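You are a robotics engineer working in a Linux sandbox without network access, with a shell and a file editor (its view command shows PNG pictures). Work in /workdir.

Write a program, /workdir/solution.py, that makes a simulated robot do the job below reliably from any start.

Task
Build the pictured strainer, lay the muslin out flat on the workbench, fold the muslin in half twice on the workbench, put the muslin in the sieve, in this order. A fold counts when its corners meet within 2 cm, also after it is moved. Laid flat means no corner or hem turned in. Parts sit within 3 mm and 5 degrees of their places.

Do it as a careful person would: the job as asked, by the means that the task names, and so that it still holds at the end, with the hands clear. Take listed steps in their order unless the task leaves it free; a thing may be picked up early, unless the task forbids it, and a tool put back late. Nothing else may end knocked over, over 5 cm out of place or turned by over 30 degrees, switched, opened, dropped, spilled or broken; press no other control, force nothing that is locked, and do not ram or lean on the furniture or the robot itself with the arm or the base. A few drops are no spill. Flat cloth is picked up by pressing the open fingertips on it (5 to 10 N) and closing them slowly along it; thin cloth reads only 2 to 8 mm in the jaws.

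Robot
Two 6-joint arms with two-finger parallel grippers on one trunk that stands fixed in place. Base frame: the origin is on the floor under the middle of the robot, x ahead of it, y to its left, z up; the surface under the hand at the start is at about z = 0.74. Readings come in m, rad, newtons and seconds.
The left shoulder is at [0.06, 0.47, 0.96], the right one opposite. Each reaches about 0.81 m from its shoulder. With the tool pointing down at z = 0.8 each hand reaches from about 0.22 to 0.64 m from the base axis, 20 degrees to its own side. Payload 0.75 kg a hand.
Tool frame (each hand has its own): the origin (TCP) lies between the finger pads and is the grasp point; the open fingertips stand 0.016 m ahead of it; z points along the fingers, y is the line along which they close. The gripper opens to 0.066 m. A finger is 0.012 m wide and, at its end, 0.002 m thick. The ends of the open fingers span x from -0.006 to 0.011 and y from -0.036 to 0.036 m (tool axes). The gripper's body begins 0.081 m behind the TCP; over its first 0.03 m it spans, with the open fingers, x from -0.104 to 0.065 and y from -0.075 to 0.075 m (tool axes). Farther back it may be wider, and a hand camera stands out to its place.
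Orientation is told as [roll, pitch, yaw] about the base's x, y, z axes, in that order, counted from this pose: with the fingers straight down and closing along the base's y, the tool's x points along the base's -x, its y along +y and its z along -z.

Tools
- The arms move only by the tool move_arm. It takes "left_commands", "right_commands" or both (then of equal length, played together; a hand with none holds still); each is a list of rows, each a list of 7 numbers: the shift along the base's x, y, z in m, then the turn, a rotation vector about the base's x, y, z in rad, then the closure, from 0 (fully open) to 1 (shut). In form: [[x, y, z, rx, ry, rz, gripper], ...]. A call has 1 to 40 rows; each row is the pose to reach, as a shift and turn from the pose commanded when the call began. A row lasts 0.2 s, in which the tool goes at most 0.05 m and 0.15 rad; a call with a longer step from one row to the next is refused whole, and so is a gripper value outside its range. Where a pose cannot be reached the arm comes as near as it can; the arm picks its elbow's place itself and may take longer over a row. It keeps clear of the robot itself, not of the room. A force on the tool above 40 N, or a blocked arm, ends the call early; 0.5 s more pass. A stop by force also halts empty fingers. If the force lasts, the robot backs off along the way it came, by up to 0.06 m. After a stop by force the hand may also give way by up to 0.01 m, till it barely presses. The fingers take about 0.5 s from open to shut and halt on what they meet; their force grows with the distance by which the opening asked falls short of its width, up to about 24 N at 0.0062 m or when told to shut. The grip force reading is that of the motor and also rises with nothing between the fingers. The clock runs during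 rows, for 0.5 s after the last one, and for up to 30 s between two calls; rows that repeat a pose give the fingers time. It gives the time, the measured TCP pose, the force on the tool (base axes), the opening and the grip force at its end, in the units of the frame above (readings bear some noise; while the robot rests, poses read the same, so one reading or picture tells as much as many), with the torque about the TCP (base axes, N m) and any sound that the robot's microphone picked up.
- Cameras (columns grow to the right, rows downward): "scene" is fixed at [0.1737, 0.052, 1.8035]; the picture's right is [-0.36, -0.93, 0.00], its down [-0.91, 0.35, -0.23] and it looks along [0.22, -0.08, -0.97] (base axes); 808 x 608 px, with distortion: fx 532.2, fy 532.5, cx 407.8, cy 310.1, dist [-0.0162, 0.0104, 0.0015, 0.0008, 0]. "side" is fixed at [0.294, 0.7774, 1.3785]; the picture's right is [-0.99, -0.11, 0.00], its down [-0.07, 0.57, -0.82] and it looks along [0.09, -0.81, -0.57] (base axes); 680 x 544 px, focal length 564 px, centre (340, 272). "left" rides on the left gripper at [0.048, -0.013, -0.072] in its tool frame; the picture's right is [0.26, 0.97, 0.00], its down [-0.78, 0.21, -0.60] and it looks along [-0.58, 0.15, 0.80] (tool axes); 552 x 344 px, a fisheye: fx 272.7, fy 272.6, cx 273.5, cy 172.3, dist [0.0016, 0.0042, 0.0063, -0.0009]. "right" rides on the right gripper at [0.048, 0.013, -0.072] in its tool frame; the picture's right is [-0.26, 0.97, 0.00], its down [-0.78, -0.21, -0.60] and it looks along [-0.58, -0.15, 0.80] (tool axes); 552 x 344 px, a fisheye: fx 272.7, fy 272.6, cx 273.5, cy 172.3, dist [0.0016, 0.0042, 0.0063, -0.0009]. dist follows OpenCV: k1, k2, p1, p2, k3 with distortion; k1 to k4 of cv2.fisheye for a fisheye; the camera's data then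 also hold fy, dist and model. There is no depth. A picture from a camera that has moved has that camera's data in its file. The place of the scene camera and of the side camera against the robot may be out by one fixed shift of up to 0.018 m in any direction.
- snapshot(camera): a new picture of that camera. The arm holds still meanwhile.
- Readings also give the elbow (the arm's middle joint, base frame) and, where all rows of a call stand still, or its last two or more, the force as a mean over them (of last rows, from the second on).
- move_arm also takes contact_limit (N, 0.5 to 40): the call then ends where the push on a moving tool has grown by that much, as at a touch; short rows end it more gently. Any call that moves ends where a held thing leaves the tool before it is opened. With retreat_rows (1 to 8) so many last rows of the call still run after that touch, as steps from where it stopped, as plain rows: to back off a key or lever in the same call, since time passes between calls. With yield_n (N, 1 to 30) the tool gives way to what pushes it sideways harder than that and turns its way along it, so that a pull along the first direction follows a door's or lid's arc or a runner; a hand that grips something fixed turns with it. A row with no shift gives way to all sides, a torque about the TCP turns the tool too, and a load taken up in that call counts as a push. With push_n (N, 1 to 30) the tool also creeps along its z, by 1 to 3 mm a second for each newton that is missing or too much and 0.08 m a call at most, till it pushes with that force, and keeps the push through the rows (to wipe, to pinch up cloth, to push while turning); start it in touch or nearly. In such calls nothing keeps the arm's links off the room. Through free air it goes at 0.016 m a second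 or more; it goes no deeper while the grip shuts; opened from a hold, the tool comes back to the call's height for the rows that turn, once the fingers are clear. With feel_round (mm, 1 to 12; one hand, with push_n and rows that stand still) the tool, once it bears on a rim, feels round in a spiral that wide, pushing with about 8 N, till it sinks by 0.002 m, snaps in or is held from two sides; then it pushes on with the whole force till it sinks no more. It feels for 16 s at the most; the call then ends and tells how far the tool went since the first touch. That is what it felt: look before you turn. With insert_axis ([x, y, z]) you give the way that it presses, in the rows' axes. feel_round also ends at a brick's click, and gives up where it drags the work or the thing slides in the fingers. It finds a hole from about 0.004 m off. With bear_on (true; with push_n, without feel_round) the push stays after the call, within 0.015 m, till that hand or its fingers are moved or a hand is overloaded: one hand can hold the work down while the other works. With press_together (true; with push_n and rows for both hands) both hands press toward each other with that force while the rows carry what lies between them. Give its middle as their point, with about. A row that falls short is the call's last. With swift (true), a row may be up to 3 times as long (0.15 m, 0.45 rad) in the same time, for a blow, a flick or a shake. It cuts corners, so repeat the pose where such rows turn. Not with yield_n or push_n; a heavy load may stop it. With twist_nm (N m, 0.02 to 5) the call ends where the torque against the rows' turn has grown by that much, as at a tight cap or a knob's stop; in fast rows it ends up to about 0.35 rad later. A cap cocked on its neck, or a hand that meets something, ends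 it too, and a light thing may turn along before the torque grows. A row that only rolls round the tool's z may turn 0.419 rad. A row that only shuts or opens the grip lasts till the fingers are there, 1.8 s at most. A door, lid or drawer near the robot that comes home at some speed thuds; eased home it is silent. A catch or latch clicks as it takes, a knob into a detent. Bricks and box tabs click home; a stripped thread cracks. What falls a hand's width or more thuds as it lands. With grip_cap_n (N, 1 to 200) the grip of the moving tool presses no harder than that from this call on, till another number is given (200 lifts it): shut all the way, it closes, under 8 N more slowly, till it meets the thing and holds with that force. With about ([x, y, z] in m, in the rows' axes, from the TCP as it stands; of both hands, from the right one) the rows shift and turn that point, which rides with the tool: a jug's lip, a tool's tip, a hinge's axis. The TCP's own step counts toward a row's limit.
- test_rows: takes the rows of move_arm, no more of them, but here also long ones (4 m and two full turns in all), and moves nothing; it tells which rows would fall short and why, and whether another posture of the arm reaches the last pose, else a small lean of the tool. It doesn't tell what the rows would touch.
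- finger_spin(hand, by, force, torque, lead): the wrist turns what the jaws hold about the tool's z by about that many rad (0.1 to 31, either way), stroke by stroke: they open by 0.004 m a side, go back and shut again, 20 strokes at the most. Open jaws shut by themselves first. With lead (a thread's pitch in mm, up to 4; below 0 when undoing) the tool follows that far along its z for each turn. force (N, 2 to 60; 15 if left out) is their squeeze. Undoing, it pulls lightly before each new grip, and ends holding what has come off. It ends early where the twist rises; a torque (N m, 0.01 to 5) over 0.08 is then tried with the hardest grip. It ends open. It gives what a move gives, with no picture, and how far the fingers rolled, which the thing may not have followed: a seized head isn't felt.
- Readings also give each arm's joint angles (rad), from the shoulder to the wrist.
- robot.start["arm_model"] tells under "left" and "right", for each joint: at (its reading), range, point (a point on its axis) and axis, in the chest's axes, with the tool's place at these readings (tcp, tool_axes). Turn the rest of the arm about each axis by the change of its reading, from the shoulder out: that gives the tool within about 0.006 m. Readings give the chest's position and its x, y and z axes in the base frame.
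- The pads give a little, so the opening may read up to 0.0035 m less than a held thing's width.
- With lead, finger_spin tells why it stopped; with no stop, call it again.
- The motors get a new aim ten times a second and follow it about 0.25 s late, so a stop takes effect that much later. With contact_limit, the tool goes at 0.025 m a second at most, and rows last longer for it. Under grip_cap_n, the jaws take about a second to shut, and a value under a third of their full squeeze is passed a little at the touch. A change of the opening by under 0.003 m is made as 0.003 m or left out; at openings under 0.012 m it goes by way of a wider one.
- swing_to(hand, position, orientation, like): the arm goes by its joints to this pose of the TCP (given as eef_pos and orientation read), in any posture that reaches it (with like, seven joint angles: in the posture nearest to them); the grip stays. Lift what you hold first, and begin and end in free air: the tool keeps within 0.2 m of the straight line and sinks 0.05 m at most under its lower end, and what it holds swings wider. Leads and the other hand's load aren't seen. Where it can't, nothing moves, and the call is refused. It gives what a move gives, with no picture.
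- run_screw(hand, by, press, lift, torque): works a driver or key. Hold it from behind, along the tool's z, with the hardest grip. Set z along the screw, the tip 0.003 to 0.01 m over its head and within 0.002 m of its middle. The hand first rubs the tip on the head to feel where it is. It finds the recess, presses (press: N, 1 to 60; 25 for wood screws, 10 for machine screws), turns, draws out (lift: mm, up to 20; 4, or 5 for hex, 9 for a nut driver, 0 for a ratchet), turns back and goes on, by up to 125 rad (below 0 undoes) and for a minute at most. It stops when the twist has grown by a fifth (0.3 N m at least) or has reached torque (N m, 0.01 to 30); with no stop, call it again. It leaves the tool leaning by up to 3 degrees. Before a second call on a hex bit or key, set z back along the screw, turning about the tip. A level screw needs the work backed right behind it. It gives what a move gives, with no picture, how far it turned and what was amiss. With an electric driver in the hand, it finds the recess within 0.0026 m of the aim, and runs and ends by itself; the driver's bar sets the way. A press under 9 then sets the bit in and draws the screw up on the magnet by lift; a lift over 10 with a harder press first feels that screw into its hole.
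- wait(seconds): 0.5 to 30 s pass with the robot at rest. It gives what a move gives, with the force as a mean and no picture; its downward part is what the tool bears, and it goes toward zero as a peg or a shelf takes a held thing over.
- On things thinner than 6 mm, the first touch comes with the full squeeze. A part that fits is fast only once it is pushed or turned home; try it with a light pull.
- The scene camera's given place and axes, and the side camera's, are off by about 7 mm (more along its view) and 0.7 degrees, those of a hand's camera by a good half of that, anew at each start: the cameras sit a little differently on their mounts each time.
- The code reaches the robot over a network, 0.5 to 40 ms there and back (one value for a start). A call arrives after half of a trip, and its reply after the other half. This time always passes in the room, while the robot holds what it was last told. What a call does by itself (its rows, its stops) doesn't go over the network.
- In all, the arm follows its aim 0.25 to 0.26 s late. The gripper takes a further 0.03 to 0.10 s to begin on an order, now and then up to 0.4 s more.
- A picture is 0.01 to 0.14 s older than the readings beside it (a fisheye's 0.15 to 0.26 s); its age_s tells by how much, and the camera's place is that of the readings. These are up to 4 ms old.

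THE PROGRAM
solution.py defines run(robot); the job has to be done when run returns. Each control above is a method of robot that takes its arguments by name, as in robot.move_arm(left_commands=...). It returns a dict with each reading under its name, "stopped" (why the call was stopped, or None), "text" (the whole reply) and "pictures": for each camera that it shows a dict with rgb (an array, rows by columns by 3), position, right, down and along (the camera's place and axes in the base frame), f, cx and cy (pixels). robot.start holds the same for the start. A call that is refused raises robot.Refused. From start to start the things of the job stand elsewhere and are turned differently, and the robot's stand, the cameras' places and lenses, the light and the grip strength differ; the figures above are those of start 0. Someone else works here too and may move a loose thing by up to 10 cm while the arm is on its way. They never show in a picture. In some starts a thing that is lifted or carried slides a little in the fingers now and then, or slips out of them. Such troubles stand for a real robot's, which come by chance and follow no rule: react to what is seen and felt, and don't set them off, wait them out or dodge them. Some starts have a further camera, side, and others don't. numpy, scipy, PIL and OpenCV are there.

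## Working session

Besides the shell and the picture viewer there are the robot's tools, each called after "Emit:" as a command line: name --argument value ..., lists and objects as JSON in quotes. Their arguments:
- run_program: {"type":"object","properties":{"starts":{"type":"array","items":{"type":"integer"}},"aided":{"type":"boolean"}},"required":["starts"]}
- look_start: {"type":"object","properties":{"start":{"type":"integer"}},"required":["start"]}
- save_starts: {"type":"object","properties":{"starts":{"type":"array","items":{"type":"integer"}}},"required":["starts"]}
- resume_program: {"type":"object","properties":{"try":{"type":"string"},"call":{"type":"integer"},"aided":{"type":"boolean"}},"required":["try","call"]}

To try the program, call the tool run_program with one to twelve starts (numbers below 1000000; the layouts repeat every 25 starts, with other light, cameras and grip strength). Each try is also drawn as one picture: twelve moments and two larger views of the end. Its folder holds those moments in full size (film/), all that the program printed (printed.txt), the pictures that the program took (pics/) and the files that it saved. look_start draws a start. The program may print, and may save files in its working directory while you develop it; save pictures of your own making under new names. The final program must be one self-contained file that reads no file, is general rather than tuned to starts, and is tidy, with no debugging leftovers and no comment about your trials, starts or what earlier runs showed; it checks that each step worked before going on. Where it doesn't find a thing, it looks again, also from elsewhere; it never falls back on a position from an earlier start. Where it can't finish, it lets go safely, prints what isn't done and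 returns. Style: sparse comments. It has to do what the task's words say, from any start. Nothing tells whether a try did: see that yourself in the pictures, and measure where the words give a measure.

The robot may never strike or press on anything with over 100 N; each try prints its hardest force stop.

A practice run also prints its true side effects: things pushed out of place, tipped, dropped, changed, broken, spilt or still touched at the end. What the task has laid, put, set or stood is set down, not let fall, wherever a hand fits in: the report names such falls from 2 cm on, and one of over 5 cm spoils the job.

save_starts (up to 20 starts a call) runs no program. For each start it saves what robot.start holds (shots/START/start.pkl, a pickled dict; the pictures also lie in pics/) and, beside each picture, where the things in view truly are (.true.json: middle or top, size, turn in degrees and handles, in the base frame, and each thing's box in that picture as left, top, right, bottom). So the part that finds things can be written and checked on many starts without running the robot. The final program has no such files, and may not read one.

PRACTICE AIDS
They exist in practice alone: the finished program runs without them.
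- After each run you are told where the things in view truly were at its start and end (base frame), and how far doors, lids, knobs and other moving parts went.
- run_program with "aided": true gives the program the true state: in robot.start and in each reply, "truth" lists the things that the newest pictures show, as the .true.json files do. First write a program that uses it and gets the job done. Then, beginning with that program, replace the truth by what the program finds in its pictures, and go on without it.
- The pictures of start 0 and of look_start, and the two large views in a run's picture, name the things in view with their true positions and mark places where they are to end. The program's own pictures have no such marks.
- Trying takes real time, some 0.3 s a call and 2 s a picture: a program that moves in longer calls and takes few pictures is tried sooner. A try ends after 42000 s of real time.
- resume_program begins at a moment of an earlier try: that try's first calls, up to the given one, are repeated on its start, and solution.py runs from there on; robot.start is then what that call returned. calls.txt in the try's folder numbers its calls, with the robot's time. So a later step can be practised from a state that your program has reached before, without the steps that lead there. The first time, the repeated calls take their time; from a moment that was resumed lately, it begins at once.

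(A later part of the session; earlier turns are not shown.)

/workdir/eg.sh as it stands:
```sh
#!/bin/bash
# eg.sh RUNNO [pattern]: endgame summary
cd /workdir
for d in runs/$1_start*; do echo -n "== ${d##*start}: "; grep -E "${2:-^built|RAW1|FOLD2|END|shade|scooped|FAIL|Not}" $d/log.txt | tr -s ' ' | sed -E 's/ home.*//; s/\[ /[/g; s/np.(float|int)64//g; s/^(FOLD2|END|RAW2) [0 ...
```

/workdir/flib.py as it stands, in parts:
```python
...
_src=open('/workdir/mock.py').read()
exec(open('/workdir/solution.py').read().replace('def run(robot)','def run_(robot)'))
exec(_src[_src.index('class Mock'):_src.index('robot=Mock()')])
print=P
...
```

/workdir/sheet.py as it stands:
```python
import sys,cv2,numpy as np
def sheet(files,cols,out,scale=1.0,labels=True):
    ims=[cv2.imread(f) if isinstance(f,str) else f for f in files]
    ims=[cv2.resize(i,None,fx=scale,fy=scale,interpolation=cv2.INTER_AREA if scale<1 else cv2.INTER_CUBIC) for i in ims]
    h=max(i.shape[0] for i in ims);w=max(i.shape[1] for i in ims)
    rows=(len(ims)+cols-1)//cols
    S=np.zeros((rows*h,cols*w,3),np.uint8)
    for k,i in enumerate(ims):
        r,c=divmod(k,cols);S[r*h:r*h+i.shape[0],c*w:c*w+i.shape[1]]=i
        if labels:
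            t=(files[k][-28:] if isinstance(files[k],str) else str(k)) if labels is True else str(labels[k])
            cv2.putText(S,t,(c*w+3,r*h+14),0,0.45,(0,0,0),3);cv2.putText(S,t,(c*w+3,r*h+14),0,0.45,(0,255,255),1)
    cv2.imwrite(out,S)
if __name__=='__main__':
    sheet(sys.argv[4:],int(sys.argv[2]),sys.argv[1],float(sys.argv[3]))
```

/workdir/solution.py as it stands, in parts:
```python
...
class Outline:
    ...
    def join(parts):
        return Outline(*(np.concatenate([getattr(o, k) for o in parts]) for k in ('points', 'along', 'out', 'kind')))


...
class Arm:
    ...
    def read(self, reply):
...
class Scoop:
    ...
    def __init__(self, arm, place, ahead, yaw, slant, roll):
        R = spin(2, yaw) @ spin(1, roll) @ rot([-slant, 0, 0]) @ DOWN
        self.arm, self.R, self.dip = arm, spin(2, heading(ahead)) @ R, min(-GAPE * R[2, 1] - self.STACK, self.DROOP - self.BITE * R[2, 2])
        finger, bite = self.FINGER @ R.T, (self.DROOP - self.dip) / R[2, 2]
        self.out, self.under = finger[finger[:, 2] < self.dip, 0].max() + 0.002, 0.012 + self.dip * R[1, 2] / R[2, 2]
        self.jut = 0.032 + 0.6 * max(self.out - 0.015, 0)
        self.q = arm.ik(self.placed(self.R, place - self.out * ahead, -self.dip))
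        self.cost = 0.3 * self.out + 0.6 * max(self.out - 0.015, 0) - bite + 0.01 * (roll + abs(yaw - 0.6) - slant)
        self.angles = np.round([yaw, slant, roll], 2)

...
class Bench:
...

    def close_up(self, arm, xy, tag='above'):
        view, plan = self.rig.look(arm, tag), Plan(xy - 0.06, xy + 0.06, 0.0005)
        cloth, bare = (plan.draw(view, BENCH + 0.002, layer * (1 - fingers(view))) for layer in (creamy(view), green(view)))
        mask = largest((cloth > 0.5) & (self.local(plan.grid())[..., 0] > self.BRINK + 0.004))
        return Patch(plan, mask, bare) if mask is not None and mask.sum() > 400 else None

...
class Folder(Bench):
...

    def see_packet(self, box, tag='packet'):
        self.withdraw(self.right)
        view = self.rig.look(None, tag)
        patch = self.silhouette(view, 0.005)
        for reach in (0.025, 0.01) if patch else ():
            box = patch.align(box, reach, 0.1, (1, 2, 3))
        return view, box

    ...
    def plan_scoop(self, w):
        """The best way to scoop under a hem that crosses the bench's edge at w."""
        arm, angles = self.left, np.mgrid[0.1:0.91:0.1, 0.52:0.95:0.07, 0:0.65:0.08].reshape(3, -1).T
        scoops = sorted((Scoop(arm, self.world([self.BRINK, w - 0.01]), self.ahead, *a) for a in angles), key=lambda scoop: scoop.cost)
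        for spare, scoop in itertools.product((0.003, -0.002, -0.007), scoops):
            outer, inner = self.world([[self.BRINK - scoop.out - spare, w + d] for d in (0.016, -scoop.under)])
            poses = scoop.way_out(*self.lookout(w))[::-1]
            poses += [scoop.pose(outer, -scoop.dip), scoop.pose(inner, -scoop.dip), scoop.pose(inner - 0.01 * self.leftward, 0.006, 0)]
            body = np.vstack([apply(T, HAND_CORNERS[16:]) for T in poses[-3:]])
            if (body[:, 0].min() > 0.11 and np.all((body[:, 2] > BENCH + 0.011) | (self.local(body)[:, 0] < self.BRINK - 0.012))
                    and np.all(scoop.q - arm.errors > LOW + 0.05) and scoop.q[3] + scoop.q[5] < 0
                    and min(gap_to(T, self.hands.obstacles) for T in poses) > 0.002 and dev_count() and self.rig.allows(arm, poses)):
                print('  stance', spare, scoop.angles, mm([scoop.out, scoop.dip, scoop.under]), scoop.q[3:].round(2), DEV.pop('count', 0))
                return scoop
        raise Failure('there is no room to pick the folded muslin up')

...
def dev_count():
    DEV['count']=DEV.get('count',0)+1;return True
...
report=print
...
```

```bash
cd /workdir && cat src/dev.py src/var.py src/main.py src/job.py
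```

```text
import pickle, os
np.set_printoptions(linewidth=200, suppress=True, precision=4)
LOG=[]
KNOWN={}
def print(*a):
    with open('log.txt','a') as f: f.write(' '.join(str(x) for x in a)+'\n')
def note_truth(T):
    legs=[t for t in T if t['name']=='bamboo leg']
    if legs: KNOWN['legs']=legs
    KNOWN.update({t['name']:t for t in T[::-1]})
_look=Rig.look
def look(self,arm=None,tag=''):
    name=arm.name if arm else 'scene'
    r=self.robot.snapshot(camera=name);T=r.get('truth') or []
    if not KNOWN: note_truth(self.robot.start.get('truth') or [])
    note_truth(T)
    view=View(r['pictures'][name])
    if arm: view.pose=arm.pose@arm.mount
    elif self.scene_pose is not None: view.pose=self.scene_pose
    import sys
    tag=tag or sys._getframe(1).f_code.co_name
    LOG.append(1);view.number=len(LOG);view.truth=T
    state={a.name:dict(pose=a.pose,q=a.q,errors=a.errors,mount=a.mount,width=a.width) for a in self.arms}
    pickle.dump((name,tag,dict(r['pictures'][name],pose=view.pose,state=state,calls=CALLS[0]),T),open('snap%03d.pkl'%len(LOG),'wb'))
    return view
Rig.look=look
def side(rig,tag=''):
    try: r=rig.robot.snapshot(camera='side')
    except rig.robot.Refused: return
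    LOG.append(1);pickle.dump(('side',tag,r['pictures']['side'],r.get('truth') or []),open('snap%03d.pkl'%len(LOG),'wb'))
CALLS=[0]
_take=Rig.take
def take(self,reply):
    self.clock=reply['clock']
    import re,sys
    where=[]
    fr=sys._getframe(1)
    while fr: where.append(fr.f_code.co_name);fr=fr.f_back
    where='<'.join(w for w in where if w not in('send','play','move','go','travel','run','<module>'))[:28]
    if reply['stopped']: print('   STOP',round(reply['clock'],1),where,reply['stopped'][8:52])
    for m in re.findall(r'(\w+) hand out of reach[^(]*\(([^)]*)',reply['text']): 
        if reply['clock']>DEV.get('short',0)+3: print('   SHORT',round(reply['clock'],1),where,m[0],m[1][:30])
        DEV['short']=reply['clock']
    return _take(self,reply)
Rig.take=take
def save_state(job,name='state.pkl'):
    pickle.dump(dict(arms={a.name:(a.errors,a.mount,a.nominal) for a in job.rig.arms},scene=job.rig.scene_pose,stand=job.stand,board=job.board,known=KNOWN),open(name,'wb'))
def load_state(job,name):
    d=pickle.load(open(name,'rb'))
    for a in job.rig.arms: a.errors,a.mount,a.nominal=d['arms'][a.name]
    job.rig.scene_pose,job.stand,job.board=d['scene'],d['stand'],d['board'];KNOWN.update(d['known'])
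def true_stand():
    s=KNOWN['drip stand'];return level([*s['centre'][:2],np.radians(s['yaw']+90)],BOARD)
def dev_leg(b,view,corner):
    if 'legs' not in KNOWN: return ''
    S=true_stand();want=np.array([corner[0]*.0875,corner[1]*.0875,SOCKET_FLOOR+LEG/2])
    d,t=min(((apply(inv(S),t['centre'])-want,t['tilt']) for t in KNOWN['legs']),key=lambda x:norm(x[0]))
    return 'TRUE',(d*1000).round(1),t
def dev_sieve(b,view):
    t=[t for t in view.truth if t['name']=='sieve' and 'centre' in t]
    if not t: return ''
    t=t[0];S=true_stand()
    return 'TRUE',(apply(inv(S),t['centre'])*1000).round(1),t['tilt'],wrap(t['yaw']-KNOWN['drip stand']['yaw'],90),t['foot_top_z']

def start_no():
    import re
    return int(re.search(r'start(\d+)',os.getcwd())[1])
def quick(job):
    name=f'/workdir/states/{start_no()}.pkl'
    if os.path.exists(name): load_state(job,name);job.park()
    else: job.calibrate();save_state(job)
def mus():
    m=KNOWN['muslin'];return np.array(m['own_corners']),m.get('lies_open')
def true_corners(f):
    G=f.job.stand@inv(true_stand());c=apply(G,mus()[0]);c[:,2]=mus()[0][:,2];return c
def try_build(job):
    job.calibrate();save_state(job)
    b=Builder(job)
    try: b.legs();b.sieve()
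    except Failure as e:
        print('FAIL',e);job.rig.jaws({a:0.06 for a in job.rig.arms});job.park()
    save_state(job,'built.pkl')
    print('end',job.rig.clock)
def mm(x): return np.round(np.asarray(x)*1000).astype(int)

import itertools
DEV={}
def ordered(f,box):
    c=true_corners(f);ways=[np.roll(c[::d],k,0) for d in (1,-1) for k in range(4)]
    return min(ways,key=lambda x:np.sum(np.minimum(norm(x[:,:2]-box),.15)))
def dev_pinch(f,grasps,how):
    for arm in grasps: f.rig.look(arm,'pinched')
    c=true_corners(f);name=[n+str(w.index(how)) for n,w in (('H',AT_HEM),('T',TOP_LAYER),('B',BOTH_LAYERS)) if how in w][0]
    print('  pinch',name,*[f'{a.name[0]}{a.width*1000:.1f} t{np.sort(mm(norm(c-a.tip)))[0]} s{np.degrees(f.grips[a].skew):.0f}' for a,(T,e) in grasps.items()],'#',len(LOG))
def dev_hang(f):
    f.rig.look(None,'hang');side(f.rig,'hang');c=true_corners(f);out=[]
    for a in f.rig.arms:
        i=np.argmin(norm(c-a.tip));b=min([(i+1)%4,(i-1)%4],key=lambda m:c[m,2]);out.append(norm(c[b]-a.tip))
    print('  hang',mm(out),'f',*[round(float(np.dot(a.force[:2],f.leftward))) for a in f.rig.arms])
def dev_state(f,patch,box,flaws):
    if f.rig.clock>DEV.get('limit',1e9): raise Failure('time')
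    if patch.area<.5*SIDE**2: return print('state',round(f.rig.clock),mus()[1],'#',len(LOG))
    c=ordered(f,box);d=norm(c[:,:2]-box-.004*unit(box.mean(0)-box))
    print('state',round(f.rig.clock),mus()[1],*[f'{mm(x)}/{mm(y)}z{mm(p[2]-BENCH)}' for x,y,p in zip(flaws,d,c)],'at',mm(f.local(box[0])-f.local(f.home)),'#',len(LOG))
def dev_half(f,tips,flaws,leads):
    c=true_corners(f);low=c[np.argsort(c[:,2])[:2]];low=low[np.argsort(-low[:,1])];p=np.array([t.p for t in tips])
    print('  half',mm(flaws),'lead',mm(leads),'w',mm(f.local(p[0])-f.local(f.home))[1],'off',mm(f.local(low[:,:2])-f.local(p)).ravel(),'#',len(LOG))
    DEV['low']=[int(np.argmin(norm(c-p))) for p in low]
def dev_save(job): save_state(job)
def dev_tips(f,tag):
    f.rig.look(None,tag);c=true_corners(f);a,b=DEV.get('low',(0,1));d=(b-a)%4;c=c[[a,(a-d)%4,(b+d)%4,b]];loc=f.local(c[:,:2])
    if tag.endswith('1'): print(tag.upper(),round(f.rig.clock),'L',mm(loc[1]-loc[0]),'R',mm(loc[2]-loc[3]),'z',mm(c[:,2]-BENCH),'#',len(LOG))
    else: print(tag.upper(),round(f.rig.clock),mm(loc[0]-f.local(f.home if tag!='end' else f.job.stand[:2,3])),*mm(loc[1:]-loc[0]),'z',mm(c[:,2]-BENCH),'gap',mm(norm(loc[:,None]-loc).max()),mm(norm(c[:,None]-c).max()),'#',len(LOG))
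def trace_build(*a):
    with open('build.txt','a') as f: f.write(' '.join(str(x) for x in a)+'\n')
def resumed(robot,run='031'):
    old=pickle.load(open(f'/workdir/shots/{start_no()%25}/start.pkl','rb'))
    robot.start['pictures']=old['pictures']
    for k in old: robot.start.setdefault(k,old[k])
    job=Job(robot);load_state(job,f'/workdir/runs/{run}_start{start_no()}/built.pkl')
    f=Folder(job);job.rig.clock=0
    f.follow_strainer();f.home=f.choose_home();f.withdraw()
    return f
def measure(f,xy):
    arm=f.right;T=f.hands.stances({arm:f.wish(arm,xy,0.0)})[arm];f.visit({arm:shifted(T,0.03*UP)},grip=0.9);f.rig.go(arm,shifted(T,0.008*UP),step=0.015);z=[]
    for n in (5,15):
        f.rig.play({arm:[T]*3},forces={arm:[-0.7*n*UP,-n*UP,-n*UP]},dogged=True);z.append(round((arm.tip[2]-BENCH)*1000,1))
    f.rig.go(arm,shifted(T,0.03*UP),step=0.015,gain=0);return [float(x) for x in z]

def dev_held(f):
    for a in f.rig.arms: f.rig.look(a,'held')
    c=true_corners(f);B=f.bench[:3,:3]
    print('  held',*[a.name[0]+' '+' '.join(str(mm((p-a.tip)@B)) for p in c[np.argsort(c[:,2])] if norm(p-a.tip)<.07) for a in f.rig.arms])
def dev_inspect(f,box,ks,tag):
    ends={arm:Corner(box[k],unit(box.mean(0)-box[k] if len(ks)<2 else unit(box[k-1]-box[k])+unit(box[k-3]-box[k])),slant=arm.side*np.pi/4*(len(ks)>1)) for arm,k in ks.items()}
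    if not f.can_pinch(ends): return print('  no inspect')
    f.visit({arm:shifted(T,0.04*UP-0.02*at(T[:2,2],0.0)-0.017*e) for arm,(T,e) in f.grasps(ends,AT_HEM[0]).items()},grip=0.0)
    for arm in ends: f.rig.look(arm,tag)
    f.withdraw(*ends)
def layers(f):
    c=true_corners(f);a,b=DEV.get('low',(0,1));d=(b-a)%4;return c[[a,(a-d)%4,(b+d)%4,b]]
def dev_low(f,spot):
    a=f.left;f.rig.look(a,'low');p=apply(a.pose,[0,a.width/2,TIP]);print('  low',mm([*(f.local(p[:2])-spot),p[2]-BENCH]),'tips',*[mm([*(f.local(c[:2])-spot),c[2]-BENCH]) for c in layers(f)])
def dev_scooped(f):
    a=f.left;f.rig.look(a,'pinched')
    print('  scooped',round(a.width*1000,1),*[mm((p-a.tip)@a.pose[:3,:3]) for p in layers(f)],'#',len(LOG))
def dev_jut(f,tip,goal,box):
    print('  jutted',mm(f.local(tip)-f.local(goal)),'true',mm(f.local(layers(f)[0,:2])-f.local(goal)),round(np.degrees(heading(box[1]-box[0])-heading(-f.leftward))),'#',len(LOG))
def endgame(f):
    f.second_fold();dev_tips(f,'fold2')
    f.pick_up();f.carry();f.rig.look(f.left,'inspect3');f.withdraw();dev_tips(f,'end');print('DONE',f.in_sieve())
    trace_build('  end', dev_sieve(None, f.rig.look()), [dev_leg(None, None, c)[1:] for c in CORNERS])
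def from_strip(robot,run):
    f=resumed(robot,run);c=true_corners(f);o=np.argsort(-c[:,1]);a=min(o[:2],key=lambda k:c[k,2]);DEV['low']=[a,[k for k in o[2:] if (k-a)%2][0]]
    dev_tips(f,'fold1');return f
def dev_count():
    DEV['count']=DEV.get('count',0)+1;return True
def failed(e):
    import traceback;print('FAIL',repr(e),[(x.name,x.lineno) for x in traceback.extract_tb(e.__traceback__)])

report=print
def dev_begin(w):
    if isinstance(w,Folder):
        save_state(w.job,'built.pkl');print('built',round(w.rig.clock),'home',mm(w.local(w.home)));DEV['limit']=w.rig.clock+LIMIT
def dev_end(job):
    print('DONE',round(job.rig.clock));trace_build('  end', dev_sieve(None, job.rig.look()), [dev_leg(None, None, c)[1:] for c in CORNERS])
LIMIT=380

def _slip(self):
    import sys;print('  SLIP',sys._getframe(1).f_code.co_name)
Slip.__init__=_slip

VARS={}
def var(name,default):
    return VARS.get(name,default)
def dev_wings(f,tag,along):
    a=f.right;f.rig.look(a,tag);f.rig.look(None,tag);c=layers(f)
    print('  '+tag,round(a.width*1000,1),'tilt',round(yaw_and_tilt(a.pose)[1]@along,2),*[mm([*(f.local(p[:2])-f.local(a.tip[:2])),p[2]-BENCH]) for p in c[2:]],'#',len(LOG))

try: VARS.update(aside=(.066,.078)[start_no()%2])
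except Exception: pass


STEPS = ['building the strainer', 'laying the muslin out flat', 'folding it in half twice', 'putting it in the sieve']


def run(robot):
    job, worker = Job(robot), None
    try:
        for kind in Builder, Folder:
            worker = kind(job)
            dev_begin(worker)
            worker.work()
    except Exception as trouble:
        failed(trouble)
        report(f"Not done: {', '.join(STEPS[job.done:])} ({trouble}).")
        for step in ([worker.put_down] if worker else []) + [job.park]:
                step()
    dev_end(job)


class Job:
    def __init__(self, robot):
        self.rig = Rig(robot)
        self.left, self.right = self.rig.arms
        self.stand = self.board = None
        self.done = 0

    def rest(self, arm):
        return frame(rotz(arm.side * 0.2) @ DOWN, [0.22, arm.side * 0.55, 1.1])

    def park(self, *arms):
        arms = [arm for arm in arms or self.rig.arms if apart(arm.pose, self.rest(arm))[0] > 0.03 or not arm.synced]
        paths = {arm: [shifted(arm.pose, max(1.0 - arm.p[2], 0) * UP), self.rest(arm)] for arm in arms if arm.synced or arm.p[2] < 0.97}
        if paths:
            self.rig.move(paths, step=0.048)
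        for arm in arms:
            if not arm.synced:
                self.rig.swing(arm, self.rest(arm))

    def calibrate(self):
        for _ in range(3):
            self.park()
            self.rig.scene_pose = None
            scene = self.rig.look()
            stand, seen = find_stand(scene)
            if seen < 0.45:
                continue
            survey = Survey(self.rig, scene, stand)
            for arm in self.rig.arms:
                good = survey.calibrate(arm)
                self.park(arm)
                if not good:
                    break
            else:
                self.stand, self.board = survey.part(0, survey.x), survey.part(1, survey.x)
                return
        raise Failure('the drip stand was not found')

    def relocate(self):
        """Parks the hands and follows the stand and the board if they have been moved."""
        self.park()
        view = self.rig.look()
        near = locate(view, STAND_EDGES, flat(self.stand), BOARD, 0.009, 0.06)
        stand, seen = near if near[1] > 0.55 else max(near, find_stand(view), key=lambda fit: fit[1])
        if seen > 0.4 and norm(apply(stand, STAND_EDGES.points) - apply(self.stand, STAND_EDGES.points)).max() > 0.003:
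            self.stand = stand
        board, sure = locate(view, BOARD_EDGES, flat(self.board), BOARD, 0.009, 0.06)
        if sure < 0.5:
            board, sure = locate(view, BOARD_EDGES, flat(self.stand @ BOARD_FROM_STAND), BOARD, 0.03, 0.15)
        trace_build('relocate', seen, sure, (stand - self.stand)[:2, 3] * 1000, (board - self.board)[:2, 3] * 1000)
        if sure > 0.5 and apart(board, self.board)[0] > 0.003:
            self.board = board
```

```bash
cd /workdir && grep -nE "print|trace_build|dev_|DEV|side\(|failed\(|var\(|report|\.counts|\.view\b|\.angles|\.number|tag|\.truth|look\(" src/{base,edges,arm,reach,parts,calib,cloth,job,build}.py | cut -c1-210
```

```text
src/base.py:137:    def inside(self, pixels, margin=2):
src/edges.py:63:    return px, n * np.where(side < 0, -1, 1)[:, None], view.inside(px, 3) & (q[:, 2] > 0.01)
src/edges.py:76:                   np.sqrt(np.mean(step ** 2, -1) + 4 * np.var(step, -1)))
src/arm.py:299:    def look(self, arm=None):
src/calib.py:86:        view, q = self.rig.look(arm), arm.q
src/job.py:26:            scene = self.rig.look()
src/job.py:44:        view = self.rig.look()
src/job.py:52:        trace_build('relocate', seen, sure, (stand - self.stand)[:2, 3] * 1000, (board - self.board)[:2, 3] * 1000)
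src/build.py:82:        trace_build('  socket', view.number, round(share, 2), round(seen, 2), (rough[:3, 3] - self.socket(corner)) * 1000)
src/build.py:116:        trace_build('corner', corner, best[1].name, round(best[3], 2), self.rig.clock, best[0])
src/build.py:129:            view = rig.look(arm)
src/build.py:134:            trace_build('  leg seen', round(seen, 2), (leg[:3, 3] - foot) * 1000)
src/build.py:155:        view = rig.look(arm)
src/build.py:161:            return np.mean(view.inside(pixels, 8) & (sample(hidden, pixels[None])[0] == 0)) - 4 * apart(T, over)[0]
src/build.py:169:        view = rig.look(arm)
src/build.py:177:            view = self.rig.look(arm)
src/build.py:185:            trace_build('  hover', view.number, round(seen, 2), round(sure, 2), 'off', off * 1000, 'held', held[:3, 3] * 1000, 'tilt', np.degrees(now[:2, 2]), dev_leg(self, view, CORNERS[len(se
src/build.py:200:            held = self.see_held_leg(self.rig.look(arm), arm, held)[0]
src/build.py:201:            trace_build('  felt', (arm.pose @ held - leg)[:3, 3] * 1000)
src/build.py:208:        view = self.rig.look(arm)
src/build.py:228:                trace_build('  probe', (arm.pose @ held - leg)[:3, 3] * 1000)
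src/build.py:244:            T, seen = fit_leg(rig.look(arm), shifted(leg, height / 2 * UP), DEPTH, (0.005, 0.005), height / 2 + 0.004, (0.1, 0.1), DEPTH)
src/build.py:245:            trace_build('  caged', round(seen, 2), (T - leg)[2, 3] * 1000)
src/build.py:259:            T, seen = fit_leg(self.rig.look(arm), leg, 0.0, (0.004 + 0.02 * away,) * 2, 0.025, (0.06, 0.06), DEPTH)
src/build.py:260:            trace_build('  planted', round(seen, 2), (T[:3, 3] - leg[:3, 3]) * 1000, np.degrees(T[:2, 2]), away)
src/build.py:303:        views = [self.rig.look(arm) for arm in arms] + [self.rig.look()]
src/build.py:304:        self.view = views[-1]
src/build.py:307:            self.counts = sweep(views[-1], [inv(views[-1].pose) @ fit], sieve_outline(apply(inv(fit), views[-1].eye)))[0].round(3)
src/build.py:311:            trace_build('  unsure', self.view.number, self.counts, dev_sieve(self, self.view))
src/build.py:341:        trace_build('  watch', self.view.number, self.counts, 'off', (sieve - seat)[:3, 3] * 1000, np.degrees(rotvec(E[:3, :3])), dev_sieve(self, self.view))
src/build.py:347:        sieve, seen = find_sieve(rig.look())
src/build.py:351:        trace_build('sieve', seen, arm.name, cost, local[:3, 3], turns, rig.clock)
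src/build.py:354:            view = rig.look(arm)
src/build.py:356:            trace_build('  seen', seen, (new - sieve)[:3, 3] * 1000, np.degrees(rotvec(new[:3, :3] @ sieve[:3, :3].T)))
src/build.py:365:            trace_build('  width', arm.width)
src/build.py:428:                    trace_build('  end', dev_sieve(self, self.rig.look()), [dev_leg(self, None, c)[1:] for c in CORNERS])
src/build.py:435:        dev_save(self.job)
```

```bash
cd /workdir && ./eg.sh 077 "^built|half|held |RAW1|RAW2|COMB|WIPED|FOLD2|jutted|scooped|UP|DOWN|END" | cut -c1-1500
```

```text
== 50: built 243; half [1 0] lead [13 -2] w -3 off [4 5 4 0]; half [0 0] lead [2 -8] w -6 off [4 5 5 0]; held l [-19 12 -13] [2 11 -11] r [-10 -8 -11] [8 -3 0];RAW1 475 L [18 -3] R [10 7] z [1 2 2 1];RAW2 [12 -1] [22 -16] [-28 -139] z [1 2 19 3] gap 143 143;COMB 526 [-6 -113] [3 1] [28 8] [77 -116] z [1 2 10 5] gap 140 140;WIPED 575 [-1 -120] [1 0] [16 10] [28 -63] z [1 2 12 1] gap 74 75;FOLD2 [3 2] [17 12] [25 -61] z [1 2 12 1] gap 74 74;Not done: laying the muslin out flat, folding it in half twice, putting it in the sieve (time).;
== 51: built 280; half [1 0] lead [30 24] w 23 off [16 -1 3 3]; half [2 0] lead [-4 -10] w 13 off [14 2 2 3]; held l [-8 12 -17] [-15 18 -4] r [-9 -8 -11] [9 -7 14];RAW1 410 L [-14 6] R [-21 27] z [1 9 6 1];RAW2 [-15 10] [3 -6] [24 5] z [1 4 9 7] gap 39 39;COMB 462 [-1 -98] [-13 -13] [8 -7] [7 8] z [1 5 6 7] gap 29 29;WIPED 490 [9 -95] [-14 -13] [8 -8] [8 5] z [1 6 6 7] gap 28 28;FOLD2 [-12 -15] [10 -7] [10 2] z [1 5 6 8] gap 27 28; jutted [-2 0] true [28 3] 30; scooped 2.3 [-16 5 -30] [0 0 -41] [-12 2 -23] [-21 0 -25];UP 540 [17 -50] [-6 5] [2 -6] [64 -94] z [370 387 370 161] gap 122 257;DOWN 549 [219 257] [-14 1] [-1 -7] [167 -155] z [178 190 173 181] gap 238 238;END [-15 6]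 [7 -10] [177 -170] z [144 147 167 178] gap 260 262;
== 52: built 241; half [1 5] lead [4 1] w 2 off [0 -1 6 -5]; held l [-23 9 -10] [-1 6 1] r [-15 -15 -8] [0 -3 0];RAW1 381 L [7 -12] R [3 2] z [1 2 13 1];RAW2 [7 -10] [-1 -6] [5 -7] z [1 1 33 26] gap 12 33;COMB 429 [7 -93] [3 -6] [-4 -5] [6 -4] z [1 2 11 12] gap 10 13;WIPED 455 [18 -98] [2 -6] [-5 -5] [0 -5] z [1 1 7 14] gap 7 14;FOLD2 [2 -3] [-4 -5] [-2 -4] z [1 1 6 12] gap 6 12; jutted [-2 -3] true [10 -4] 21; scooped 2.6 [-8 2 -38] [-6 1 -37] [-3 2 -42] [-2 -3 -41];UP 506 [18 -43] [0 -2] [1 -1] [3 -4] z [397 396 402 401] gap 5 6;DOWN 514 [154 275] [-1 -2] [-3 0] [-3 -4] z [184 183 188 186] gap 5 6;END [1 -2] [-3 -1] [-2 -9] z [144 145 148 156] gap 9 15;
== 54: built 222; half [7 0] lead [20 20] w -12 off [1 0 7 -4]; held l [-25 5 -6] [4 -7 1] r [-9 -17 -7] [6 -19 -2];RAW1 455 L [1 -9] R [0 13] z [6 15 2 5];RAW2 [-13 -8] [29 0] [28 -2] z [1 11 18 21] gap 43 44;COMB 505 [-26 -107] [-6 -15] [17 15] [16 10] z [1 12 16 17] gap 37 38;WIPED 554 [-12 -109] [-8 -14] [5 12] [7 10] z [1 12 18 12] gap 29 29;FOLD2 [-7 -15] [5 11] [8 8] z [1 12 18 11] gap 28 29; jutted [3 0] true [25 -3] 21; scooped 8.4 [-11 6 -32] [4 -5 -31] [-21 -7 -37] [-23 -1 -35];UP 612 [-53 -17] [-11 -8] [11 4] [26 -2] z [85 94 88 90] gap 38 38;DOWN 648 [135 229] [-16 -2] [10 -2] [50 21] z [202 207 208 156] gap 70 87;END [-20 3] [16 0] [36 -2] z [158 158 177 151] gap 56 56;
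== 56: built 280; half [0 0] lead [9 -4] w -3 off [2 6 0 2]; held l [-10 13 -13] [0 12 -6] r [-22 -2 -11] [-1 1 0];RAW1 397 L [-9 -9] R [-4 8] z [1 1 1 1];RAW2 [-18 0] [13 7] [14 -15] z [1 1 13 22] gap 35 41;COMB 455 [3 -117] [-12 -18] [3 8] [16 3] z [1 1 13 7] gap 35 36;WIPED 482 [10 -110] [-14 -17] [1 8] [14 3] z [1 1 13 7] gap 35 35;FOLD2 [-17 -13] [1 6] [14 4] z [1 1 14 6] gap 36 36; jutted [-1 0] true [25 2] 21; scooped 6.8 [-11 9 -28] [7 8 -18] [-21 -1 -38] [-26 4 -28];UP 533 [15 -53] [-10 -15] [11 11] [22 -4] z [376 392 373 355] gap 34 50;DOWN 541 [218 230] [-23 -5] [12 0] [22 -6] z [180 174 189 175] gap 45 45;END [-19 -1] [12 1] [24 -15] z [144 144 156 149] gap 45 46;
== 57: built 236; half [2 0] lead [-3 0] w -18 off [3 0 6 -5]; held l [-13 11 -14] [0 7 12] r [-24 -14 -10] [2 -2 11];RAW1 343 L [-10 -3] R [7 14] z [1 16 13 1];RAW2 [-7 0] [32 -13] [13 6] z [1 12 3 10] gap 41 42;COMB 393 [4 -127] [-1 -5] [29 8] [3 4] z [1 10 3 11] gap 33 34;WIPED 420 [19 -124] [-2 -7] [31 8] [0 3] z [1 9 2 7] gap 37 37;FOLD2 [-1 -2] [21 6] [1 4] z [1 8 3 10] gap 24 24; jutted [1 1] true [20 -3] 21; scooped 3.6 [-7 0 -9] [0 -3 -27] [-11 -2 -21] [-7 0 -36];UP 472 [9 -52] [1 13] [4 13] [3 25] z [369 383 369 378] gap 25 27;DOWN 480 [210 242] [-6 8] [6 8] [2 13] z [163 180 174 187] gap 13 27;END [-13 11] [-1 5] [-6 13] z [144 153 150 152] gap 17 19;
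== 59: built 248; half [23 27] lead [-23 22] w -67 off [4 1 9 -12]; half [3 1] lead [-15 5] w -38 off [3 1 7 -6]; half [0 0] lead [-3 3] w -23 off [3 1 6 -4]; held l [1 1 -13] [3 1 -1] r [-25 -8 -14] [6 -11 16];RAW1 376 L [-34 -37] R [16 -10] z [1 5 8 1];RAW2 [-26 -33] [16 1] [17 -9] z [1 3 1 4] gap 54 54;COMB 428 [16 -122] [4 -40] [7 -5] [8 -28] z [1 1 2 2] gap 40 40;WIPED 456 [30 -116] [-2 -39] [5 -6] [-2 -28] z [1 1 4 4] gap 39 39;FOLD2 [-3 -38] [3 -9] [-1 -31] z [1 1 1 1] gap 38 38; jutted [3 2] true [34 9] 27; scooped 1.5 [-24 18 -11] [2 -6 3] [-20 10 -12] [1 -7 1]; jutted [-1 -3] true [30 3] 28; scooped 0.0 [-30 34 6] [-6 19 28] [-26 25 -1] [-10 8 34]; jutted [-7 -4] true [29 2] 28; jutted [-4 -3] true [33 5] 27; scooped 1.5 [-23 18 -16] [4 -6 -4] [-22 7 -27] [4 -7 8];Not done: laying the muslin out flat, folding it in half twice, putting it in the sieve (time).;
== 60: built 256; half [1 0] lead [-1 21] w -12 off [6 0 -1 -1]; half [0 0] lead [1 13] w -4 off [6 1 -1 -1]; held l [-21 9 -17] [1 15 8] r [-12 -10 -11] [3 0 0];RAW1 357 L [-7 -4] R [2 10] z [1 14 4 1];RAW2 [-6 -1] [-2 -9] [19 -36] z [1 8 15 48] gap 43 62;COMB 406 [-17 -116] [-4 -4] [7 -7] [2 -10] z [1 4 11 15] gap 11 17;WIPED 433 [-14 -117] [-4 -3] [-1 -8] [-2 -10] z [1 3 10 10] gap 10 14;FOLD2 [-3 0] [1 -4] [0 -9] z [1 3 11 11] gap 9 13; jutted [-2 0] true [21 -1] 21; scooped 3.7 [-5 3 -1] [8 3 -17] [12 1 -18] [13 0 -18];UP 492 [-17 -48] [-1 6] [1 5] [2 3] z [365 386 388 389] gap 6 24;DOWN 500 [144 213] [-11 10] [-13 8] [-15 8] z [152 168 171 172] gap 17 26;END [-14 11] [-16 10] [-18 9] z [144 148 154 156] gap 20 23;
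== 62: built 241; half [0 0] lead [-10 -4] w -10 off [1 4 -2 0]; held l [-21 10 -5] [0 7 -3] r [-17 -8 -11] [1 -8 6];RAW1 422 L [9 -2] R [-6 1] z [9 3 4 4];RAW2 [9 -3] [-2 -3] [5 -7] z [8 3 22 22] gap 11 22;COMB 472 [1 -121] [2 1] [4 0] [10 0] z [4 5 9 8] gap 10 11;WIPED 500 [19 -111] [1 1] [2 2] [6 1] z [4 4 6 7] gap 6 7;FOLD2 [1 3] [4 3] [7 3] z [3 4 8 8] gap 7 9; jutted [-4 1] true [4 -3] 21; jutted [-1 1] true [5 -4] 21; scooped 2.9 [16 0 -9] [14 0 -15] [10 -1 -16] [11 -2 -15];UP 566 [-3 -81] [1 7] [3 8] [4 8] z [387 388 387 386] gap 9 9;DOWN 574 [195 224] [3 4] [5 4] [6 3] z [167 172 173 172] gap 7 9;END [1 2] [3 0] [4 -2] z [144 151 153 153] gap 5 10;
== 63: built 226; STOP 254.1 lead<hoist<lay<spread<flatte in row 3 (left hand): the held thing left th; STOP 287.7 stroke<pinch<take<take_edge< in row 2 (right hand): the held thing left t;Not done: laying the muslin out flat, folding it in half twice, putting it in the sieve (time).;
== 65: built 239; STOP 525.0 stretch<lay<spread<flatten<w in row 2 (right hand): the held thing left t;Not done: laying the muslin out flat, folding it in half twice, putting it in the sieve (time).;
== 66: built 208; STOP 342.6 stroke<pinch<take<spread<fla in row 2 (right hand): the held thing left t; half [59 66] lead [0 0] w -1 off [61 -4 83 -2]; half [64 67] lead [-1 1] w -19 off [63 -11 137 1]; half [14 0] lead [52 35] w -3 off [6 6 6 -4]; held l [-15 16 -18] [3 11 -2] r [-19 -11 -12] [2 -5 -2];RAW1 514 L [25 -4] R [0 48] z [1 2 1 1];RAW2 [33 2] [-4 -27] [22 -29] z [1 1 15 45] gap 47 57;COMB 564 [8 -116] [2 24] [21 -20] [21 9] z [1 1 12 17] gap 48 49;WIPED 637 [30 -107] [6 24] [12 -21] [20 12] z [1 1 12 10] gap 46 47;FOLD2 [1 21] [12 -22] [18 4] z [1 1 12 13] gap 45 46; jutted [-5 -2] true [19 -20] 26; jutted [1 1] true [23 -17] 25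; scooped 2.0 [-8 1 -20] [-22 10 -33] [6 -1 -3] [-20 -2 -16];UP 696 [34 -50] [25 -11] [-7 -22] [-5 -25] z [383 370 377 174] gap 33 211;DOWN 704 [166 261] [17 -11] [-14 -14] [88 -153] z [171 187 158 142] gap 176 179;END [19 -15] [-14 -24] [89 -168] z [151 187 157 142] gap 190 190;
```

```bash
cd /workdir && cat > strip.py <<'EOF'
"""strip.py [out]: the program without development code."""
import ast,re,sys
FILES='base edges arm reach parts calib cloth job build fold main'.split()
t=''.join(open(f'/workdir/src/{f}.py').read() for f in FILES)
def devcall(n):
    if not isinstance(n,ast.Call): return False
    f=n.func
    while isinstance(f,(ast.Attribute,ast.Call)): f=f.value if isinstance(f,ast.Attribute) else f.func
    return isinstance(f,ast.Name) and (f.id in('print','trace_build','side','failed','DEV') or f.id.startswith('dev_'))
def dev(s):
    if isinstance(s,ast.Expr): return devcall(s.value)
    if isinstance(s,ast.Assign) and len(s.targets)==1:
        return ast.unparse(s.targets[0]) in('self.counts','self.view','self.angles') or ast.unparse(s.targets[0]).startswith('DEV')
    if isinstance(s,(ast.If,ast.For)): return not s.orelse and all(map(dev,s.body))
    return False
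lines=t.split('\n');kill=set()
for n in ast.walk(ast.parse(t)):
    if isinstance(n,ast.stmt) and dev(n): kill|=set(range(n.lineno-1,n.end_lineno))
t='\n'.join(l for i,l in enumerate(lines) if i not in kill)
def edit(t,fn):
    while True:
        lines=t.split('\n');off=[0]
        for l in lines: off.append(off[-1]+len(l)+1)
        pos=lambda n:(off[n.lineno-1]+n.col_offset,off[n.end_lineno-1]+n.end_col_offset)
        for n in ast.walk(ast.parse(t)):
            r=fn(n,pos,t)
            if r: t=t[:r[0]]+r[2]+t[r[1]:];break
        else: return t
TAGGED={'look':1,'see':0,'close_up':2,'see_packet':1}
def istag(a): return isinstance(a,ast.Constant) and isinstance(a.value,str) or isinstance(a,ast.Name) and a.id=='tag'
def fn(n,pos,t):
    if isinstance(n,ast.Call):
        if isinstance(n.func,ast.Name) and n.func.id=='var': return *pos(n),t[slice(*pos(n.args[1]))]
        if isinstance(n.func,ast.Attribute) and n.func.attr in TAGGED and any(map(istag,n.args)):
            args=[t[slice(*pos(a))] for a in n.args if not istag(a)]
            if args==['None']: args=[]
            return pos(n.func)[1],pos(n)[1],'('+', '.join(args)+')'
t=edit(t,fn)
t=re.sub(r", tag='\w*'",'',t).replace(' and dev_count()','').replace('report(','print(')
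t=re.sub(r'\n{4,}','\n\n\n',t).rstrip()+'\n'
out=sys.argv[1] if len(sys.argv)>1 else '/workdir/solution.py'
open(out,'w').write(t);compile(t,out,'exec')
tree=ast.parse(t);used={n.id for n in ast.walk(tree) if isinstance(n,ast.Name) and isinstance(n.ctx,ast.Load)}|{n.attr for n in ast.walk(tree) if isinstance(n,ast.Attribute) and isinstance(n.ctx,ast.Load)}
made={n.name for n in ast.walk(tree) if isinstance(n,(ast.FunctionDef,ast.ClassDef))}|{n.id for n in ast.walk(tree) if isinstance(n,ast.Name) and isinstance(n.ctx,ast.Store)}|{n.attr for n in ast.walk(tree) if isinstance(n,ast.Attribute) and isinstance(n.ctx,ast.Store)}|{(a.asname or a.name) for n in ast.walk(tree) if isinstance(n,(ast.Import,ast.ImportFrom)) for a in n.names}|{n.arg for n in ast.walk(tree) if isinstance(n,ast.arg)}|{n.name for n in ast.walk(tree) if isinstance(n,ast.ExceptHandler)}
import builtins
print('lines',t.count('\n'),'unused',sorted(x for x in made-used if x and not x.startswith('_')))
print('undefined',sorted({n.id for n in ast.walk(tree) if isinstance(n,ast.Name)}-made-set(dir(builtins))))
print('long',sum(len(l)>160 for l in t.split('\n')))
EOF
python3 strip.py /tmp/stripped.py; cat smoke.py; cat flib.py
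```

```text
lines 2515 unused ['E', 'ground', 'hides', 'optimize', 'press', 'settle', 'slip']
undefined []
long 6
# runs the cloth pipeline on recorded pictures (by tag) with mock kinematics, to catch exceptions
from flib import *
import random,traceback,collections
os.makedirs('/tmp/mock_start0',exist_ok=True);os.chdir('/tmp/mock_start0')
run=sys.argv[1];f=folder(run);pool=collections.defaultdict(list)
for r in sys.argv[1:]:
    for v in snaps(r,[':']): pool[v.cam,v.tag].append(v);pool[v.cam,None].append(v)
cnt=collections.Counter()
def look(self,arm=None,tag=''):
    cam=arm.name if arm else 'scene';tag=tag or sys._getframe(1).f_code.co_name;fr=sys._getframe(2)
    if tag=='folded' and fr.f_locals['width']<.2: tag='fold2'
    L=pool[cam,tag] or pool[cam,{'folded':'strip'}.get(tag)] or pool[cam,None];v=L[cnt[cam,tag]%len(L)];cnt[cam,tag]+=1;LOG.append(1)
    if isinstance(v.truth,dict): v.truth=list(v.truth.values())
    note_truth(v.truth);return v
Rig.look=look;side=lambda *a:0;Rig.allows=lambda *a:True
OUT=[];print=lambda *a:OUT.append(' '.join(map(str,a)))
import flib;flib.print=print;flib.side=side;flib.save_state=lambda *a:0
job=f.job;job.calibrate=job.park;flib.Job=lambda r:job;Builder.legs=Builder.sieve=lambda s:None
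if os.environ.get('DO'):
    job.park();f.withdraw()
    try: exec(os.environ['DO'])
    except Exception: traceback.print_exc()
else: run_(job.rig.robot)
P(' '.join(o.split()[0] if not o.startswith(('FAIL','  SLIP')) and not os.environ.get('V') else '\n'+o[:300] for o in OUT))
# offline Folder from a run's built.pkl
import sys,os,pickle,glob,json,numpy as np
P=print
from sheet import sheet
_src=open('/workdir/mock.py').read()
exec(open('/workdir/solution.py').read().replace('def run(robot)','def run_(robot)'))
exec(_src[_src.index('class Mock'):_src.index('robot=Mock()')])
print=P
def folder(run):
    global n;n=int(run.split("start")[1])%25
    job=Job(Mock());load_state(job,f'/workdir/runs/{run}/built.pkl');f=Folder(job);f.G=job.stand@inv(true_stand());return f
def snaps(run,tags):
    for n in sorted(glob.glob(f'/workdir/runs/{run}/snap*.pkl')):
        cam,tag,pic,T=pickle.load(open(n,'rb'))
        if any(t in cam+':'+tag for t in tags):
            v=View(pic);v.pose=pic.get('pose',v.pose);v.truth={t['name']:t for t in T[::-1]};v.number=int(n[-7:-4]);v.tag=tag;v.cam=cam;v.state=pic.get('state');yield v
def tc(f,v):
    m=np.array(v.truth['muslin']['own_corners']);c=apply(f.G,m);c[:,2]=m[:,2];return c
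def sync(f,v):
    s=v.truth.get('drip stand') or v.truth.get('sieve')
    if s and 'centre' in s: f.job.stand=f.G@level([*s['centre'][:2],np.radians(s['yaw']+90)],BOARD)
```

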